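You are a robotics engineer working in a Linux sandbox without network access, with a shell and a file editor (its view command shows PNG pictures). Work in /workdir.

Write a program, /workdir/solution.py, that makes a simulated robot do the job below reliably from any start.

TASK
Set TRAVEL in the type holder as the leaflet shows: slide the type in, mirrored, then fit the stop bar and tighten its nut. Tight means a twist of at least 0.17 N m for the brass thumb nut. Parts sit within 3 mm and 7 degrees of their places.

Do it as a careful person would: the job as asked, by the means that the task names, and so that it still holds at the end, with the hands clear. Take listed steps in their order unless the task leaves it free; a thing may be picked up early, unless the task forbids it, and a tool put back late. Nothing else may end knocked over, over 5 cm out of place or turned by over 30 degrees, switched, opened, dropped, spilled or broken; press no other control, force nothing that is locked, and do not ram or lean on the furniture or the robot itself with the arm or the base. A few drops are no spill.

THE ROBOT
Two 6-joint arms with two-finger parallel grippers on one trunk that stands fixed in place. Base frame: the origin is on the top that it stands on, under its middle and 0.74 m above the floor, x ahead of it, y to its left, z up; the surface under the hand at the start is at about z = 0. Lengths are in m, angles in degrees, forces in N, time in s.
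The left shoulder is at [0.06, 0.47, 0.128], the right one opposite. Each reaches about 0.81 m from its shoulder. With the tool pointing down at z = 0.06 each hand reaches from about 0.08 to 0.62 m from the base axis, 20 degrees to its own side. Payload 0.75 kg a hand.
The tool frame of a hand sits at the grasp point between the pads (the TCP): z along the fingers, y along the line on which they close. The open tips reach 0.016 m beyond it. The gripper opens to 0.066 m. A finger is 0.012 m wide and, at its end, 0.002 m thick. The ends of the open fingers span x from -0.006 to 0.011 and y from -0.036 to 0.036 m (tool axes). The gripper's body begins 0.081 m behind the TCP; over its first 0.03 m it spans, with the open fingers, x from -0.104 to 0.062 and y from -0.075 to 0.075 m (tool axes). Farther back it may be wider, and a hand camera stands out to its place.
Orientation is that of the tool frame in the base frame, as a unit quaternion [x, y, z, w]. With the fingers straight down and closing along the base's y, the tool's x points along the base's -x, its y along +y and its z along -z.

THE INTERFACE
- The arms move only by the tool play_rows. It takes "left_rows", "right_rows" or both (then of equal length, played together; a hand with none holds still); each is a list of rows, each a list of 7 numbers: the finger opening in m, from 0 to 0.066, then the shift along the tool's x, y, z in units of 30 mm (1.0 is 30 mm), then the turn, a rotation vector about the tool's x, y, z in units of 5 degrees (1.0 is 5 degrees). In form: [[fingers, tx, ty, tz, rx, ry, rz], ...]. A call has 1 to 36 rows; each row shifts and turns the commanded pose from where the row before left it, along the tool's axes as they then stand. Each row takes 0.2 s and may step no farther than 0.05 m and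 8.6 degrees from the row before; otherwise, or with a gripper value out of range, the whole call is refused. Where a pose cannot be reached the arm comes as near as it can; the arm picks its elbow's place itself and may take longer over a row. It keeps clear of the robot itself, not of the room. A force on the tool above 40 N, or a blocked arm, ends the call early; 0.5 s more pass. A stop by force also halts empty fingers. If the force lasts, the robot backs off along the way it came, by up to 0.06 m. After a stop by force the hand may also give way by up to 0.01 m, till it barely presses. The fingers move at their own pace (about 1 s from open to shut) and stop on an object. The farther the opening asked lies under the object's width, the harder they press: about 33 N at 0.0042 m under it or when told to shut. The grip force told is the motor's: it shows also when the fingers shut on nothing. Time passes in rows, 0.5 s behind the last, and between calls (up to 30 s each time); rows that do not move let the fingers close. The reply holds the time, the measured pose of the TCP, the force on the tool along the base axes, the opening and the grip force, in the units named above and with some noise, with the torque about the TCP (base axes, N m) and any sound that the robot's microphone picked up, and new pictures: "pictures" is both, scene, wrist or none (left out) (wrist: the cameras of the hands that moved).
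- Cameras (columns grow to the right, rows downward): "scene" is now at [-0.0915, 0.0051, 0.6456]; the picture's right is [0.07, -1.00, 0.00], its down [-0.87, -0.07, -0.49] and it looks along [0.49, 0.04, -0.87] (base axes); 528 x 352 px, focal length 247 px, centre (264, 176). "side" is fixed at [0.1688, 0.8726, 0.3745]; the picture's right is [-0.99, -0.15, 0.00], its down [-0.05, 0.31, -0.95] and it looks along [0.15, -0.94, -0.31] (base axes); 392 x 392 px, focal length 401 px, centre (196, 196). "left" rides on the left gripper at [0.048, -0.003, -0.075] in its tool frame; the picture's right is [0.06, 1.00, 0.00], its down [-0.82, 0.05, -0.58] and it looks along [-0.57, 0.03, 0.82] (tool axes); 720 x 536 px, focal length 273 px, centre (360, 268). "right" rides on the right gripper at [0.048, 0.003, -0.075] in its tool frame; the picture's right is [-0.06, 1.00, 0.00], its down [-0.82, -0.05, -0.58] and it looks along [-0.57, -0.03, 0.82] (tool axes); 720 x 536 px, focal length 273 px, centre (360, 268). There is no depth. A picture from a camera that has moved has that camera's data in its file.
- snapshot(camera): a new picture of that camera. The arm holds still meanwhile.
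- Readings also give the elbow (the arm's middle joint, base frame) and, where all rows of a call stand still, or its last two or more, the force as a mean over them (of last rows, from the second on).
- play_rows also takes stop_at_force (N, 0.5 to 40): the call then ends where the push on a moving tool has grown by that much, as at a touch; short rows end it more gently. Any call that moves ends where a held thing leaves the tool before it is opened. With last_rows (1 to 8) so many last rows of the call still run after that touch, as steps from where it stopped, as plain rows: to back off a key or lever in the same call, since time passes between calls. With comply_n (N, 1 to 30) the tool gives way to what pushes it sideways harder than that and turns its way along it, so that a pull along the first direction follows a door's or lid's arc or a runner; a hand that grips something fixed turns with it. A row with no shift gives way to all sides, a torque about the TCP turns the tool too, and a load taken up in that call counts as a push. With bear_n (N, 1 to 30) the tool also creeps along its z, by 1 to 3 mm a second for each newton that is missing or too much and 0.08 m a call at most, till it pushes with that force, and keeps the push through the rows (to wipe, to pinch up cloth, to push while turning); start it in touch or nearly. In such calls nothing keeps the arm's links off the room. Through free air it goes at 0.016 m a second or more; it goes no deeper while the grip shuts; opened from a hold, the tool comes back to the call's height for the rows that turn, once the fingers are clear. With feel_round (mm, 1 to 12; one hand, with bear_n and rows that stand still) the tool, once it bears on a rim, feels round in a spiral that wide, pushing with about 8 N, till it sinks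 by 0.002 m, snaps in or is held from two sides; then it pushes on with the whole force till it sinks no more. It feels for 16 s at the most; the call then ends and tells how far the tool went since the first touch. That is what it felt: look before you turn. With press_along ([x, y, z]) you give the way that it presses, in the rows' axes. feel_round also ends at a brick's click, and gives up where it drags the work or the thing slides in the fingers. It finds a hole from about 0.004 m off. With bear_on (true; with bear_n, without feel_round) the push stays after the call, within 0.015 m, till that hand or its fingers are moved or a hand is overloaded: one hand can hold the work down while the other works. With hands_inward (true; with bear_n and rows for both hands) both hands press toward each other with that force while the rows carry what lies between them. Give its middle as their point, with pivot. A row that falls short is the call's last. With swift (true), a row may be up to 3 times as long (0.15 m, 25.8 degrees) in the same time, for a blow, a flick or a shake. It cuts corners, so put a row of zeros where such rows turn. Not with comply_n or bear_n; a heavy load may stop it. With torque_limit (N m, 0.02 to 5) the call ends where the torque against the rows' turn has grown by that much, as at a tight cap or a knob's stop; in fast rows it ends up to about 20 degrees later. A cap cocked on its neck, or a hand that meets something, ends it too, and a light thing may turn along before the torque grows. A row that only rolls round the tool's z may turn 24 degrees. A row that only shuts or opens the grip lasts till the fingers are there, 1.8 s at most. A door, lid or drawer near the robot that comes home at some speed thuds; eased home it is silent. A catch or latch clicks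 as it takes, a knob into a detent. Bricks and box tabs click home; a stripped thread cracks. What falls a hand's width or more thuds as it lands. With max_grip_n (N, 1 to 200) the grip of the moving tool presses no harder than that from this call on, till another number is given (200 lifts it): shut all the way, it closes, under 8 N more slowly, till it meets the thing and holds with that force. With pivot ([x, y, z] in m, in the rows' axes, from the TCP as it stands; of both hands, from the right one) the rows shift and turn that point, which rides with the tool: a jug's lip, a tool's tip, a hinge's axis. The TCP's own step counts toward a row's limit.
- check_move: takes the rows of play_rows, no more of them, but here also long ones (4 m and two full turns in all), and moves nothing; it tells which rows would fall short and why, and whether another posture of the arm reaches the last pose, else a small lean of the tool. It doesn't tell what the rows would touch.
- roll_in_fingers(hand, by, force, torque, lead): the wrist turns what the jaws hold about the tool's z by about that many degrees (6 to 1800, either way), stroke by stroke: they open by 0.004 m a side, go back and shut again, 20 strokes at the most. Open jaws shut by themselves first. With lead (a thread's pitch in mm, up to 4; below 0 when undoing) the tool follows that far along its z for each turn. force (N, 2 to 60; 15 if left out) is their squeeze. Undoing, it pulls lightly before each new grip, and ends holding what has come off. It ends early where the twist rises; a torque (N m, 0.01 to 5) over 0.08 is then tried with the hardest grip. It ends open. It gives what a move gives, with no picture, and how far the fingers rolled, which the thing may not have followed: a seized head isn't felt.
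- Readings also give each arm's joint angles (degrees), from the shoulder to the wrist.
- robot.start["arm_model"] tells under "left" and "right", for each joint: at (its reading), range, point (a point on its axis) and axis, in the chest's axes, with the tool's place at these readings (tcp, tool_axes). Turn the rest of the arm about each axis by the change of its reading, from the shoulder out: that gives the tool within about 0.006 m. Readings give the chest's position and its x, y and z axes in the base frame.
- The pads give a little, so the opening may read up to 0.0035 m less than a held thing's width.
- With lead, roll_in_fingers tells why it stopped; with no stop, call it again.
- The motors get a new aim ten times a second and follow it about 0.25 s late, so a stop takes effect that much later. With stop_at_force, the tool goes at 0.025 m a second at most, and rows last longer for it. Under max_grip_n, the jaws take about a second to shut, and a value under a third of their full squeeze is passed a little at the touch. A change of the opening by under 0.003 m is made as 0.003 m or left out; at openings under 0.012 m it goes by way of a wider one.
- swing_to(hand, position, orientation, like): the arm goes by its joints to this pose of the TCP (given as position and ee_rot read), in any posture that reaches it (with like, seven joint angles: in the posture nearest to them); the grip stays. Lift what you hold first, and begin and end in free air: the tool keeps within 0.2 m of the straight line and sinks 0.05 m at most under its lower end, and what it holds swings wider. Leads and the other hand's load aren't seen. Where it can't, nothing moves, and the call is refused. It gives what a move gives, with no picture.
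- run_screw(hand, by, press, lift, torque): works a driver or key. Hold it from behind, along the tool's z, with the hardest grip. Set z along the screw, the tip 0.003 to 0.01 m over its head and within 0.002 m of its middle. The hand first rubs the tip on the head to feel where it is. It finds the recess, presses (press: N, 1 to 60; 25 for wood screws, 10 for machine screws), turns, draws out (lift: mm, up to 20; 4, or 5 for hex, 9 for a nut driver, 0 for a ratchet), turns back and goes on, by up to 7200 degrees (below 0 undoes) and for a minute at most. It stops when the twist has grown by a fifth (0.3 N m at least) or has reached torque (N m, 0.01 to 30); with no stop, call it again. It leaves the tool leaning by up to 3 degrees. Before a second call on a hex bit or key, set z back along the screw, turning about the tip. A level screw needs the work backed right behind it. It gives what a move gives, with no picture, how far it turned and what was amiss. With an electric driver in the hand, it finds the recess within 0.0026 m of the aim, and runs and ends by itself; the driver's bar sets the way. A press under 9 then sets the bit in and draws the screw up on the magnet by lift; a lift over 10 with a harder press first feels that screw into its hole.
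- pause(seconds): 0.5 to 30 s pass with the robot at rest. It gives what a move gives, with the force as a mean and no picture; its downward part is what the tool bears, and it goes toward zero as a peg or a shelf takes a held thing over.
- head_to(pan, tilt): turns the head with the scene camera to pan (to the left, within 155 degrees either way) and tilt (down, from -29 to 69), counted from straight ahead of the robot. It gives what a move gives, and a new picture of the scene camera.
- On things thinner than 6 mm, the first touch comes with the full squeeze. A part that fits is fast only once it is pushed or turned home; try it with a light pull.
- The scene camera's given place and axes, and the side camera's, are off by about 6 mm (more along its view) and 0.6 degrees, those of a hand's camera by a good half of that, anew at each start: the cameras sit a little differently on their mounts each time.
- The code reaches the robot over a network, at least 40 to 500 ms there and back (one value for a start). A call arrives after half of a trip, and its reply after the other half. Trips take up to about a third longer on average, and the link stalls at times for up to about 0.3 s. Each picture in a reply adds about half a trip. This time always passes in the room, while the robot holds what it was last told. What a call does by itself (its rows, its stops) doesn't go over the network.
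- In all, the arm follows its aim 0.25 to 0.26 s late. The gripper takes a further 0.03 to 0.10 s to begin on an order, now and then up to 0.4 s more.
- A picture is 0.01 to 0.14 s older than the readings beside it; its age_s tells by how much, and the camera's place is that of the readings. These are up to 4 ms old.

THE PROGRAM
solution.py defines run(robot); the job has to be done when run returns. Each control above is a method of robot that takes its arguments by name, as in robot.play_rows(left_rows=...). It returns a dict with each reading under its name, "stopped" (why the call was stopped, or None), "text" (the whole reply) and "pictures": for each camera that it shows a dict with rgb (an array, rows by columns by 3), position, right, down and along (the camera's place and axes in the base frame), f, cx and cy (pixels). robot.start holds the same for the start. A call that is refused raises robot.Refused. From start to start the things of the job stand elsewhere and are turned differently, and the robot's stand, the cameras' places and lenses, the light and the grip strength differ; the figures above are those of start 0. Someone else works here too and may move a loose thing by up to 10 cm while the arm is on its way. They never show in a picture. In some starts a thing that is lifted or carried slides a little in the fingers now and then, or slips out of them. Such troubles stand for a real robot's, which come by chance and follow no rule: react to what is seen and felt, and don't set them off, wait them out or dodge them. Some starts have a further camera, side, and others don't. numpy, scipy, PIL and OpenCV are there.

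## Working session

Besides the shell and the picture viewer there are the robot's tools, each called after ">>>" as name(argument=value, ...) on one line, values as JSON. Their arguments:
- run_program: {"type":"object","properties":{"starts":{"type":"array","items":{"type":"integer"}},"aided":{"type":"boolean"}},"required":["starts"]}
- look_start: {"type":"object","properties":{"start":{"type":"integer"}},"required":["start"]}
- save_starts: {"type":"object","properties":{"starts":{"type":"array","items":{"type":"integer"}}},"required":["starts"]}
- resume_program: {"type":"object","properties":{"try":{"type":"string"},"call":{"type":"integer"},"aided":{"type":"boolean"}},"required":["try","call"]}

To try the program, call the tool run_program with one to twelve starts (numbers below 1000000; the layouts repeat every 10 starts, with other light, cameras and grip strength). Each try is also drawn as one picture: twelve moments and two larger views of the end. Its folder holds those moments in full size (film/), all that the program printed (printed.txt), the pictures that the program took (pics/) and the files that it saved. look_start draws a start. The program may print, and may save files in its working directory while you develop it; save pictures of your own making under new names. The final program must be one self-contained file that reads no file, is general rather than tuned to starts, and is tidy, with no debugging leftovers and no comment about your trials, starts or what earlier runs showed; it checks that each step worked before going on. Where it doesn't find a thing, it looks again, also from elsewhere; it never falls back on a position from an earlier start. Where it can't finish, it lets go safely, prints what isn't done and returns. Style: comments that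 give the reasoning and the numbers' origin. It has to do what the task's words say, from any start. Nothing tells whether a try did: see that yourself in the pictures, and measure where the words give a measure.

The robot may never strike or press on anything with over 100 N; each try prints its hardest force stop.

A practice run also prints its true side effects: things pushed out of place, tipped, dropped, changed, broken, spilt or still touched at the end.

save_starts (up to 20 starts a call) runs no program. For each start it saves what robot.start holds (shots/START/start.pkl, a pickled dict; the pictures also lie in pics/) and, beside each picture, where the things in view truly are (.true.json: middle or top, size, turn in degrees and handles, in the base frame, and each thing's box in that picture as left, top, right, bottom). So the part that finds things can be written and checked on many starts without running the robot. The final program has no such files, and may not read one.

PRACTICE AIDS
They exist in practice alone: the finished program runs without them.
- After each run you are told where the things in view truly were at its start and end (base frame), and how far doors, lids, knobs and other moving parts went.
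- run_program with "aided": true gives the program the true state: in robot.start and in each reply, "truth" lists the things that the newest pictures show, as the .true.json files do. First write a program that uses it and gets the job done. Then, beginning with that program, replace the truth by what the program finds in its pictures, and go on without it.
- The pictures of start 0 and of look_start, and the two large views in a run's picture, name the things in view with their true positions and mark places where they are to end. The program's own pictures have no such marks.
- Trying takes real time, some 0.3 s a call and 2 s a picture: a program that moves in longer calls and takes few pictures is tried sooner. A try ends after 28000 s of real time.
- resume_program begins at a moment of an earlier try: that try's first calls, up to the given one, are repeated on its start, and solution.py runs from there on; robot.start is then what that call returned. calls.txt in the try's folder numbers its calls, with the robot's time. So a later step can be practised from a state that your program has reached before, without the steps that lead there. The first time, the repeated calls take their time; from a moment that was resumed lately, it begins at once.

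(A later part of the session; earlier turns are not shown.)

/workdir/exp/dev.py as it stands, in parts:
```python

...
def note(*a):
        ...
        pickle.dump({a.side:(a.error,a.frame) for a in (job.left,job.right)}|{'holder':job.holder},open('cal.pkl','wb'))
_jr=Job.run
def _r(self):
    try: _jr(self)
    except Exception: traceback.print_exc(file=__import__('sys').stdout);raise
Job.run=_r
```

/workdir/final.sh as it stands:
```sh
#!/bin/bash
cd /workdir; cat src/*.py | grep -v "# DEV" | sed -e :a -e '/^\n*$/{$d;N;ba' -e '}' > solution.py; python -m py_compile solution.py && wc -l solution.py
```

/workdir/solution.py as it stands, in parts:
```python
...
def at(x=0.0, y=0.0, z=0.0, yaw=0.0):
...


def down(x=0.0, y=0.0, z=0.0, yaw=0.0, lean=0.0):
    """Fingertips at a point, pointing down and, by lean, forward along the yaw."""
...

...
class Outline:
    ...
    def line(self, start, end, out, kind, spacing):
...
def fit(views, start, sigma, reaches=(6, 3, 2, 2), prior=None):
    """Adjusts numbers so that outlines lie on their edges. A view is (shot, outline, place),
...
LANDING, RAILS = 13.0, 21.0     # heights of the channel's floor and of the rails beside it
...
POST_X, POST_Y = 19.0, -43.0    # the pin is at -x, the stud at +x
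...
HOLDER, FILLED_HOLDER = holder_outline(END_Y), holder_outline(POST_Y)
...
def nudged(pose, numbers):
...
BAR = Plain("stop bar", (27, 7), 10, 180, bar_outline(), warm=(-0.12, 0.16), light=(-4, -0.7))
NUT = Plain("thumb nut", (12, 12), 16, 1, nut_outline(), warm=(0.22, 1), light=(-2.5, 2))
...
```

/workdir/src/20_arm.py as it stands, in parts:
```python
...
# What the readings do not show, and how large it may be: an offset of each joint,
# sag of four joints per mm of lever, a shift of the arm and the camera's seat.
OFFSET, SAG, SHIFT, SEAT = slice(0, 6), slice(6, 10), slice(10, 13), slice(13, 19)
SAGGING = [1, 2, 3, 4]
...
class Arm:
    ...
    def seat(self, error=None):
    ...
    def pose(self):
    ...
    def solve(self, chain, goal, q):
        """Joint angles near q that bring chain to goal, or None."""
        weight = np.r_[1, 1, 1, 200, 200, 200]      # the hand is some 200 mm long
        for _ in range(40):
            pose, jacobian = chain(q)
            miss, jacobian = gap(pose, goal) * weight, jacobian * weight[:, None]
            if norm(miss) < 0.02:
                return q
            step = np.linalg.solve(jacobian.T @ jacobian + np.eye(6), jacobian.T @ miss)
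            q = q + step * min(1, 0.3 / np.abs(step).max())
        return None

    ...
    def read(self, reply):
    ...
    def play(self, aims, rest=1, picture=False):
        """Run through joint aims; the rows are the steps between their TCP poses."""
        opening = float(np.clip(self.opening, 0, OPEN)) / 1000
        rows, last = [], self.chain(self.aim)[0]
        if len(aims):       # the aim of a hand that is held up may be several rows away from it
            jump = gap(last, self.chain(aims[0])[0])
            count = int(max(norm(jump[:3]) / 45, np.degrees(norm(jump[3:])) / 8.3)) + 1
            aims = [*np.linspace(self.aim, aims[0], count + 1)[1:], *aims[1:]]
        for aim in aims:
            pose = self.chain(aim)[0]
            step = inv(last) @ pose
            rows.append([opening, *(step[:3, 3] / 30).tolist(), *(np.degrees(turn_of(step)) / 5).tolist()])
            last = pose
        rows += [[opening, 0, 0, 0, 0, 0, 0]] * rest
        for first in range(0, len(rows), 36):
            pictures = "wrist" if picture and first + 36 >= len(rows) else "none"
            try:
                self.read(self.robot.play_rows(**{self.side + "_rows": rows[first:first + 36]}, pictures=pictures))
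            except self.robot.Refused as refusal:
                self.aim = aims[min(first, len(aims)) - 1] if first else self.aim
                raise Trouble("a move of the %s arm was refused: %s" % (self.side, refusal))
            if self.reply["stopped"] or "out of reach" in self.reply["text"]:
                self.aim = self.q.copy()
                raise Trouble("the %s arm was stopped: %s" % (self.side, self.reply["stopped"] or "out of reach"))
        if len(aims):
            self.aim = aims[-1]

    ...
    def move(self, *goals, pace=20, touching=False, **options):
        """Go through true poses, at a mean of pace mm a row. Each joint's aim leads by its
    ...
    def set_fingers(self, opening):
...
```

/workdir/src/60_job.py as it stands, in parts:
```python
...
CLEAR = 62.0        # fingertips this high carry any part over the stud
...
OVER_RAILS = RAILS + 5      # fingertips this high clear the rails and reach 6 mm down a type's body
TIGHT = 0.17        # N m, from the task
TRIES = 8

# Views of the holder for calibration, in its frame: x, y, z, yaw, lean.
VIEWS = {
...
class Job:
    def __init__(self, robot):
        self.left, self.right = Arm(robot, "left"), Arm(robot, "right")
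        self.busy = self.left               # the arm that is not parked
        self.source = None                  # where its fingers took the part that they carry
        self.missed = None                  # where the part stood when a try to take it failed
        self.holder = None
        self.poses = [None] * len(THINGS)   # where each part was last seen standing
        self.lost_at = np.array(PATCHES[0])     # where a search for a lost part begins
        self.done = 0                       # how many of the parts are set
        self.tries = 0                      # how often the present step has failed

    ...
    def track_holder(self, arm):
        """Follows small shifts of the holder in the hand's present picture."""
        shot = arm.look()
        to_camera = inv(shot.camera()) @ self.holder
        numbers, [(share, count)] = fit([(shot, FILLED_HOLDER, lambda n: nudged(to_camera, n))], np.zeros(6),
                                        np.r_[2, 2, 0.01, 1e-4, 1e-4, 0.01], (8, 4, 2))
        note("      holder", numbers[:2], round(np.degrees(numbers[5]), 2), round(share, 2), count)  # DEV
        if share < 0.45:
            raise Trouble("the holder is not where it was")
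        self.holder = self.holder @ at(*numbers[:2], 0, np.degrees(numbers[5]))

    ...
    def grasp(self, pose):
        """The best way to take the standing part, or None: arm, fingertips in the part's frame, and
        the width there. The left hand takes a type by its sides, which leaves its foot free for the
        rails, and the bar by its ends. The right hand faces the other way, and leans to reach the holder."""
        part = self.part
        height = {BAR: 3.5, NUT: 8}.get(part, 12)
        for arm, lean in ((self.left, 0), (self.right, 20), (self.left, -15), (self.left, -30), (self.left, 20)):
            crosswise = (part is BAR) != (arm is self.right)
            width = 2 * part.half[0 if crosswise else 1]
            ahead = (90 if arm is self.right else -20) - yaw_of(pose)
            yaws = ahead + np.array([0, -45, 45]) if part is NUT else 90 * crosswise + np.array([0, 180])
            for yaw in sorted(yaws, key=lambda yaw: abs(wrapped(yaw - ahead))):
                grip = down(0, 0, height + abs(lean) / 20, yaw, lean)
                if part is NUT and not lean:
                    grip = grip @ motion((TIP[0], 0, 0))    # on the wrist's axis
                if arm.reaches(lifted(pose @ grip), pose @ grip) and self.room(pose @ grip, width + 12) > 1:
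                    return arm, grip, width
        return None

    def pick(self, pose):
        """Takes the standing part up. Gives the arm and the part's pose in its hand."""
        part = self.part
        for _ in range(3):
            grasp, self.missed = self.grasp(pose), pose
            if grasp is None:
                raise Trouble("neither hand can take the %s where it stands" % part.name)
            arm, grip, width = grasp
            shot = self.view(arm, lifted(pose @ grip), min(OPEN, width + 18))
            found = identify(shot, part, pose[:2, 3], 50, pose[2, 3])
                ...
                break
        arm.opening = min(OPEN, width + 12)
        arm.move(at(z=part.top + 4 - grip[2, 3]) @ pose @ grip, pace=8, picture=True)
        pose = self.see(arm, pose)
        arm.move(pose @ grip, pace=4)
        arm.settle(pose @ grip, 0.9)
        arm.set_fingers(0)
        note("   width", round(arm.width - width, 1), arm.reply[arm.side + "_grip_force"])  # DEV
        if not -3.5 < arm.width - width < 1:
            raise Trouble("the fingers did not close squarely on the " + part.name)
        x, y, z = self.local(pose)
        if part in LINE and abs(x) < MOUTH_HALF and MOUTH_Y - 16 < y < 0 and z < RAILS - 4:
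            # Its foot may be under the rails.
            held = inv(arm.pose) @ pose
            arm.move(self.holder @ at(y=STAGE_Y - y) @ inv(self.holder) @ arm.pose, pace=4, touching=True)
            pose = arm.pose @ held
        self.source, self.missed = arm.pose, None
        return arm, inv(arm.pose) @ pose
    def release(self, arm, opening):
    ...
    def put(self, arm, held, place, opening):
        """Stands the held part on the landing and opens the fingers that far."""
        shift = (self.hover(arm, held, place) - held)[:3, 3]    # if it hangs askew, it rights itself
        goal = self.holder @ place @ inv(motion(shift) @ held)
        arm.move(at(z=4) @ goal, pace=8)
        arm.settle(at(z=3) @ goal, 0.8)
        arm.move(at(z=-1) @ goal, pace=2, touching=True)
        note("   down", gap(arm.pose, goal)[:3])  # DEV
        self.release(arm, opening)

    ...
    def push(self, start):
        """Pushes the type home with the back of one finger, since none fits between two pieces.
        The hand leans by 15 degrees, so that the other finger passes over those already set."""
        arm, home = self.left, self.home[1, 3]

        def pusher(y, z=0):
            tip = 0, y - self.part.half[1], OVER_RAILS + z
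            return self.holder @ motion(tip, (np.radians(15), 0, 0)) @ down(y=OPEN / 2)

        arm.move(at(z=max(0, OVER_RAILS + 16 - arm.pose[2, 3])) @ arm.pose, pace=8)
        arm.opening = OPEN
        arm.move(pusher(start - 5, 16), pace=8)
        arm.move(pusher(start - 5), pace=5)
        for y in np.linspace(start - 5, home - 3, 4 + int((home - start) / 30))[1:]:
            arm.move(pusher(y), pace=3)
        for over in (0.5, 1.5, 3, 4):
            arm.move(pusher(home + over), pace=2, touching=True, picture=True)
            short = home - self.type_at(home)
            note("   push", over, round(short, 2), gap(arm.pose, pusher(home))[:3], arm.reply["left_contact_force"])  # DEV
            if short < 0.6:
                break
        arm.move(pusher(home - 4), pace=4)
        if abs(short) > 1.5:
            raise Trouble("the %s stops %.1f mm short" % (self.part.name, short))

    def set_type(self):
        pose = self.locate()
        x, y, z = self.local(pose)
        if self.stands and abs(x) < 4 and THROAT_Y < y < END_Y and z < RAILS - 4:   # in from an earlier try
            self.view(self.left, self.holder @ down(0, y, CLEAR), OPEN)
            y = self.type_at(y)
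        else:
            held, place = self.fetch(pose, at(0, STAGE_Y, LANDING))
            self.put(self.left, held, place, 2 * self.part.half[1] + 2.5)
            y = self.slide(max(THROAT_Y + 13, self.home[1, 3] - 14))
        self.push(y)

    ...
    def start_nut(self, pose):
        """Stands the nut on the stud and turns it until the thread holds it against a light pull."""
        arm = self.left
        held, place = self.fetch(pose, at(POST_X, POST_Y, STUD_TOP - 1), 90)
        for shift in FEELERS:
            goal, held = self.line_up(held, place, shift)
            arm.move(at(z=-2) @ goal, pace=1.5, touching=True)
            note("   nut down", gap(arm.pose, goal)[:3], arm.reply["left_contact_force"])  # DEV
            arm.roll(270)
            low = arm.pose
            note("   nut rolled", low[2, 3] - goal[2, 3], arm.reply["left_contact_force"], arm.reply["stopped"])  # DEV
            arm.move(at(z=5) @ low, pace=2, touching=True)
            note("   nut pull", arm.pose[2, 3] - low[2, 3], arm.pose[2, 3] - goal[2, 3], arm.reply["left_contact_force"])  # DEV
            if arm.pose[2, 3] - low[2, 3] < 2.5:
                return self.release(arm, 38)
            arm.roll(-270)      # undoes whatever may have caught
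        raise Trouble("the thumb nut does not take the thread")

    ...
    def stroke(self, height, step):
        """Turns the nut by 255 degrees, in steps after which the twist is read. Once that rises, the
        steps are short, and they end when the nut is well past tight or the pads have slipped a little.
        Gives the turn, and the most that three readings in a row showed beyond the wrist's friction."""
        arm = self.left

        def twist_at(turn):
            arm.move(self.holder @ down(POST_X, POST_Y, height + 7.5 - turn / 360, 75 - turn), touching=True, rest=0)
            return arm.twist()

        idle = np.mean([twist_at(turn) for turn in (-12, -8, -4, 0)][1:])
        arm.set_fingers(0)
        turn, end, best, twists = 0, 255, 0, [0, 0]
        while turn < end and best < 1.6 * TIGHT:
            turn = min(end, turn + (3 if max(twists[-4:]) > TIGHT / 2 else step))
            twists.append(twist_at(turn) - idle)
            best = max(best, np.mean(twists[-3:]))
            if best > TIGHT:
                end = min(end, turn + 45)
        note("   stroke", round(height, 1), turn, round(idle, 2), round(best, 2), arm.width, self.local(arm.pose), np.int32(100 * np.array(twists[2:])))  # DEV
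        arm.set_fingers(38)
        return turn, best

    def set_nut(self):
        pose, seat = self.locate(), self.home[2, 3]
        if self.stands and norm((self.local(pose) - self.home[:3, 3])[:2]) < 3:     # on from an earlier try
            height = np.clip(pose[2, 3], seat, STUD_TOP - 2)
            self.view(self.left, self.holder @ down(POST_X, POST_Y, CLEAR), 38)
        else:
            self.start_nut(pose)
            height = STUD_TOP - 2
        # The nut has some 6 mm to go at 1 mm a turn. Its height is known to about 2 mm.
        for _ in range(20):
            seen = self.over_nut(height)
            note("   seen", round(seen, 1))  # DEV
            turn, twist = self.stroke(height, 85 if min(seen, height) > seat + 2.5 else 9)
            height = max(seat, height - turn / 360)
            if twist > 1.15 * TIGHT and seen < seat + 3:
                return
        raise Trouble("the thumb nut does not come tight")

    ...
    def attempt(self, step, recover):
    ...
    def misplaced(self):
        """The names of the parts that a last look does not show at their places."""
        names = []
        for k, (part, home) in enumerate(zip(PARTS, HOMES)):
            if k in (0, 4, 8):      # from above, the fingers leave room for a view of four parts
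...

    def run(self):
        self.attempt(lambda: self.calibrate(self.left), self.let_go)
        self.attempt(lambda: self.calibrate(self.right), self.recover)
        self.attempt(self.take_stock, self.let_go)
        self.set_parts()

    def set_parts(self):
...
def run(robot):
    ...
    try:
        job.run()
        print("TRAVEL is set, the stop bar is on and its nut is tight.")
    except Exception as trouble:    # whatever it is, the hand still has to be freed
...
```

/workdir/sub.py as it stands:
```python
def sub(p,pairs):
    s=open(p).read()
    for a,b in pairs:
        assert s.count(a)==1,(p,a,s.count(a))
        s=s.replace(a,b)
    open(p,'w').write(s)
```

```bash
cd /workdir && cp solution.py /tmp/before.py && python - <<'E'
from sub import sub
sub('src/20_arm.py',[
('''# sag of four joints per mm of lever, a shift of the arm and the camera's seat.
''','''# sag of four joints per mm of lever, a shift of the arm and the camera's seat. The sizes
# add up to the task's figures: some millimetres and 2 to 6 degrees at the fingertips.
'''),
('''        """Joint angles near q that bring chain to goal, or None."""''','''        """Joint angles near q that bring chain to goal, by damped least squares, or None."""'''),
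('''        """Run through joint aims; the rows are the steps between their TCP poses."""''',
 '''        """Go through joint aims. The rows are the steps between their TCP poses, in the
        interface's units of 30 mm and 5 degrees, and at most 36 of them fit in a call."""'''),
])
sub('src/60_job.py',[
('''        numbers, [(share, count)] = fit([(shot, FILLED_HOLDER, lambda n: nudged(to_camera, n))], np.zeros(6),
                                        np.r_[2, 2, 0.01, 1e-4, 1e-4, 0.01], (8, 4, 2))
        note("      holder", numbers[:2], round(np.degrees(numbers[5]), 2), round(share, 2), count)  # DEV
        if share < 0.45:
''','''        numbers, [(share, _)] = fit([(shot, FILLED_HOLDER, lambda n: nudged(to_camera, n))], np.zeros(6),
                                    np.r_[2, 2, 0.01, 1e-4, 1e-4, 0.01], (8, 4, 2))     # it stays flat
        note("      holder", numbers[:2], round(np.degrees(numbers[5]), 2), round(share, 2), _)  # DEV
        if share < 0.45:    # the held part and the type hide up to a third of its edges
'''),
('''TIGHT = 0.17        # N m, from the task
TRIES = 8
''','''TIGHT = 0.17        # N m, from the task
AROUND_NUT = 38.0   # this opening leaves 7 mm on either side of the nut
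TRIES = 8           # of each step; a part may slip more than once
'''),
('''        self.source = None                  # where its fingers''','''        self.source = None                  # where its fingers'''),
('''        height = {BAR: 3.5, NUT: 8}.get(part, 12)
''','''        height = {BAR: 3.5, NUT: 8}.get(part, 12)       # low on the bar, the nut's wheel or a type's head
'''),
('''        """Takes the standing part up. Gives the arm and the part's pose in its hand."""''',
 '''        """Takes the standing part up. Someone may have moved it, so it is sought anew from above, and
        once more just before the fingers go round it. Gives the arm and the part's pose in its hand."""'''),
('''        if not -3.5 < arm.width - width < 1:
''','''        if not -3.5 < arm.width - width < 1:    # the pads give by up to 3.5 mm
'''),
('''        arm.move(at(z=-1) @ goal, pace=2, touching=True)
''','''        arm.move(at(z=-1) @ goal, pace=2, touching=True)    # a light press, so that it does not drop
'''),
('''        for over in (0.5, 1.5, 3, 4):
''','''        for over in (0.5, 1.5, 3, 4):       # soft joints push only when aimed beyond the place
'''),
('''        if abs(short) > 1.5:
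''','''        if abs(short) > 1.5:    # half of what the task allows
'''),
('''z < RAILS - 4:   # in from an earlier try''','''z < RAILS - 4:   # already in the channel'''),
('''< 3:     # on from an earlier try''','''< 3:     # already on the stud'''),
('''            self.put(self.left, held, place, 2 * self.part.half[1] + 2.5)
''','''            self.put(self.left, held, place, 2 * self.part.half[1] + 2.5)
            # Its foot is to get under the rails, while the leading finger stops short of the line.
'''),
('''            if arm.pose[2, 3] - low[2, 3] < 2.5:
                return self.release(arm, 38)
''','''            if arm.pose[2, 3] - low[2, 3] < 2.5:    # a loose nut follows the whole pull
                return self.release(arm, AROUND_NUT)
'''),
('''        """Turns the nut by 255 degrees, in steps after which the twist is read. Once that rises, the
        steps are short, and they end when the nut is well past tight or the pads have slipped a little.
        Gives the turn, and the most that three readings in a row showed beyond the wrist's friction."""''',
 '''        """Turns the nut by 255 degrees, as the wrist's range allows, in steps after which the twist
        is read. Once that rises, the steps are short, and they end when the nut is well past tight or
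        the pads have slipped a little. Readings scatter by 0.03 N m, so three in a row are averaged.
        Gives the turn, and the greatest twist beyond the wrist's friction."""'''),
('''        arm.set_fingers(38)
''','''        arm.set_fingers(AROUND_NUT)
'''),
('''down(POST_X, POST_Y, CLEAR), 38)''','''down(POST_X, POST_Y, CLEAR), AROUND_NUT)'''),
('''            if twist > 1.15 * TIGHT and seen < seat + 3:
''','''            if twist > 1.15 * TIGHT and seen < seat + 3:    # tight by a margin, and not jammed higher up
'''),
('''        """The names of the parts that a last look does not show at their places."""''',
 '''        """The names of the parts that a last look does not show within the task's 3 mm of their
        places. The bar, now partly under the nut, was checked before."""'''),
('''    def run(self):
        self.attempt(lambda''','''    def prepare(self):
        self.attempt(lambda'''),
('''        self.attempt(self.take_stock, self.let_go)
        self.set_parts()
''','''        self.attempt(self.take_stock, self.let_go)
'''),
('''        job.run()
''','''        job.prepare()
        job.set_parts()
'''),
])
sub('exp/dev.py',[('''_jr=Job.run
''','''_jr=Job.set_parts
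'''),('Job.run=_r','Job.set_parts=_r')])
E
./final.sh; python - <<'E'
import ast,difflib
def code(p):
    t=ast.parse(open(p).read())
    for n in ast.walk(t):
        if isinstance(n,(ast.Module,ast.FunctionDef,ast.ClassDef)) and ast.get_docstring(n): n.body=n.body[1:] or [ast.Pass()]
    return ast.unparse(t).split('\n')
print('\n'.join(l[:150] for l in difflib.unified_diff(code('/tmp/before.py'),code('/workdir/solution.py'),n=0,lineterm='') if not l.startswith('@@')))
print([i for i,l in enumerate(open('/workdir/solution.py'),1) if len(l)>121])
E
tail -75 solution.py
```

```text
1639 solution.py
--- 
+++ 
+AROUND_NUT = 38.0
-        numbers, [(share, count)] = fit([(shot, FILLED_HOLDER, lambda n: nudged(to_camera, n))], np.zeros(6), np.r_[2, 2, 0.01, 0.0001, 0.0001, 0.01]
+        numbers, [(share, _)] = fit([(shot, FILLED_HOLDER, lambda n: nudged(to_camera, n))], np.zeros(6), np.r_[2, 2, 0.01, 0.0001, 0.0001, 0.01], (8
-                return self.release(arm, 38)
+                return self.release(arm, AROUND_NUT)
-        arm.set_fingers(38)
+        arm.set_fingers(AROUND_NUT)
-            self.view(self.left, self.holder @ down(POST_X, POST_Y, CLEAR), 38)
+            self.view(self.left, self.holder @ down(POST_X, POST_Y, CLEAR), AROUND_NUT)
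-    def run(self):
+    def prepare(self):
-        self.set_parts()
-        job.run()
+        job.prepare()
+        job.set_parts()
[]
            height = STUD_TOP - 2
        # The nut has some 6 mm to go at 1 mm a turn. Its height is known to about 2 mm.
        for _ in range(20):
            seen = self.over_nut(height)
            turn, twist = self.stroke(height, 85 if min(seen, height) > seat + 2.5 else 9)
            height = max(seat, height - turn / 360)
            if twist > 1.15 * TIGHT and seen < seat + 3:    # tight by a margin, and not jammed higher up
                return
        raise Trouble("the thumb nut does not come tight")

    # ---- the whole

    def recover(self):
        """Frees the hand and forgets what may have moved."""
        self.let_go()
        self.lost_at = self.busy.pose[:2, 3]
        self.poses[self.done] = None
        self.find_holder()

    def attempt(self, step, recover):
        for self.tries in range(TRIES):
            try:
                if self.tries:
                    recover()
                return step()
            except Trouble as trouble:
                if self.tries == TRIES - 1:
                    raise
                print("Trying again, as %s." % trouble)

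    def misplaced(self):
        """The names of the parts that a last look does not show within the task's 3 mm of their
        places. The bar, now partly under the nut, was checked before."""
        names = []
        for k, (part, home) in enumerate(zip(PARTS, HOMES)):
            if k in (0, 4, 8):      # from above, the fingers leave room for a view of four parts
                self.view(self.left, self.holder @ down(0, home[1, 3] - 22, 85))
                self.track_holder(self.left)
            pose, share, _ = examine(self.left.look(), part, self.holder @ home)
            if part is not BAR and (share < 0.6 or norm((self.local(pose) - home[:3, 3])[:2]) > 3):
                names.append(part.name)
        return names

    def prepare(self):
        self.attempt(lambda: self.calibrate(self.left), self.let_go)
        self.attempt(lambda: self.calibrate(self.right), self.recover)
        self.attempt(self.take_stock, self.let_go)

    def set_parts(self):
        while self.done < len(PARTS):
            self.attempt({BAR: self.set_bar, NUT: self.set_nut}.get(self.part, self.set_type), self.recover)
            self.done += 1
        names = self.misplaced()
        if names:
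            raise Trouble("the last look does not show these at their places: " + ", ".join(names))

    def leave(self):
        self.let_go()
        self.park(self.busy)


def run(robot):
    job = Job(robot)
    try:
        job.prepare()
        job.set_parts()
        print("TRAVEL is set, the stop bar is on and its nut is tight.")
    except Exception as trouble:    # whatever it is, the hand still has to be freed
        print("Stopped: %s." % trouble)
        if job.done < len(PARTS):
            print("Not done: %s." % ", ".join(part.name for part in PARTS[job.done:]))
    try:
        job.attempt(job.leave, job.let_go)
    except Trouble as trouble:
        print("The hand is not parked, as %s." % trouble)
```

```bash
cd /workdir && python - <<'E'
from sub import sub
sub('src/60_job.py',[
('''and not jammed higher up
                return
''','''and not jammed higher up
                print("The thumb nut is tightened to %.2f N m." % twist)
                return
''')])
E
./final.sh && cp solution.py final_v1.py && md5sum solution.py
```

```text
1640 solution.py
1e0a4476083e74946884a973e8a07d54  solution.py
```

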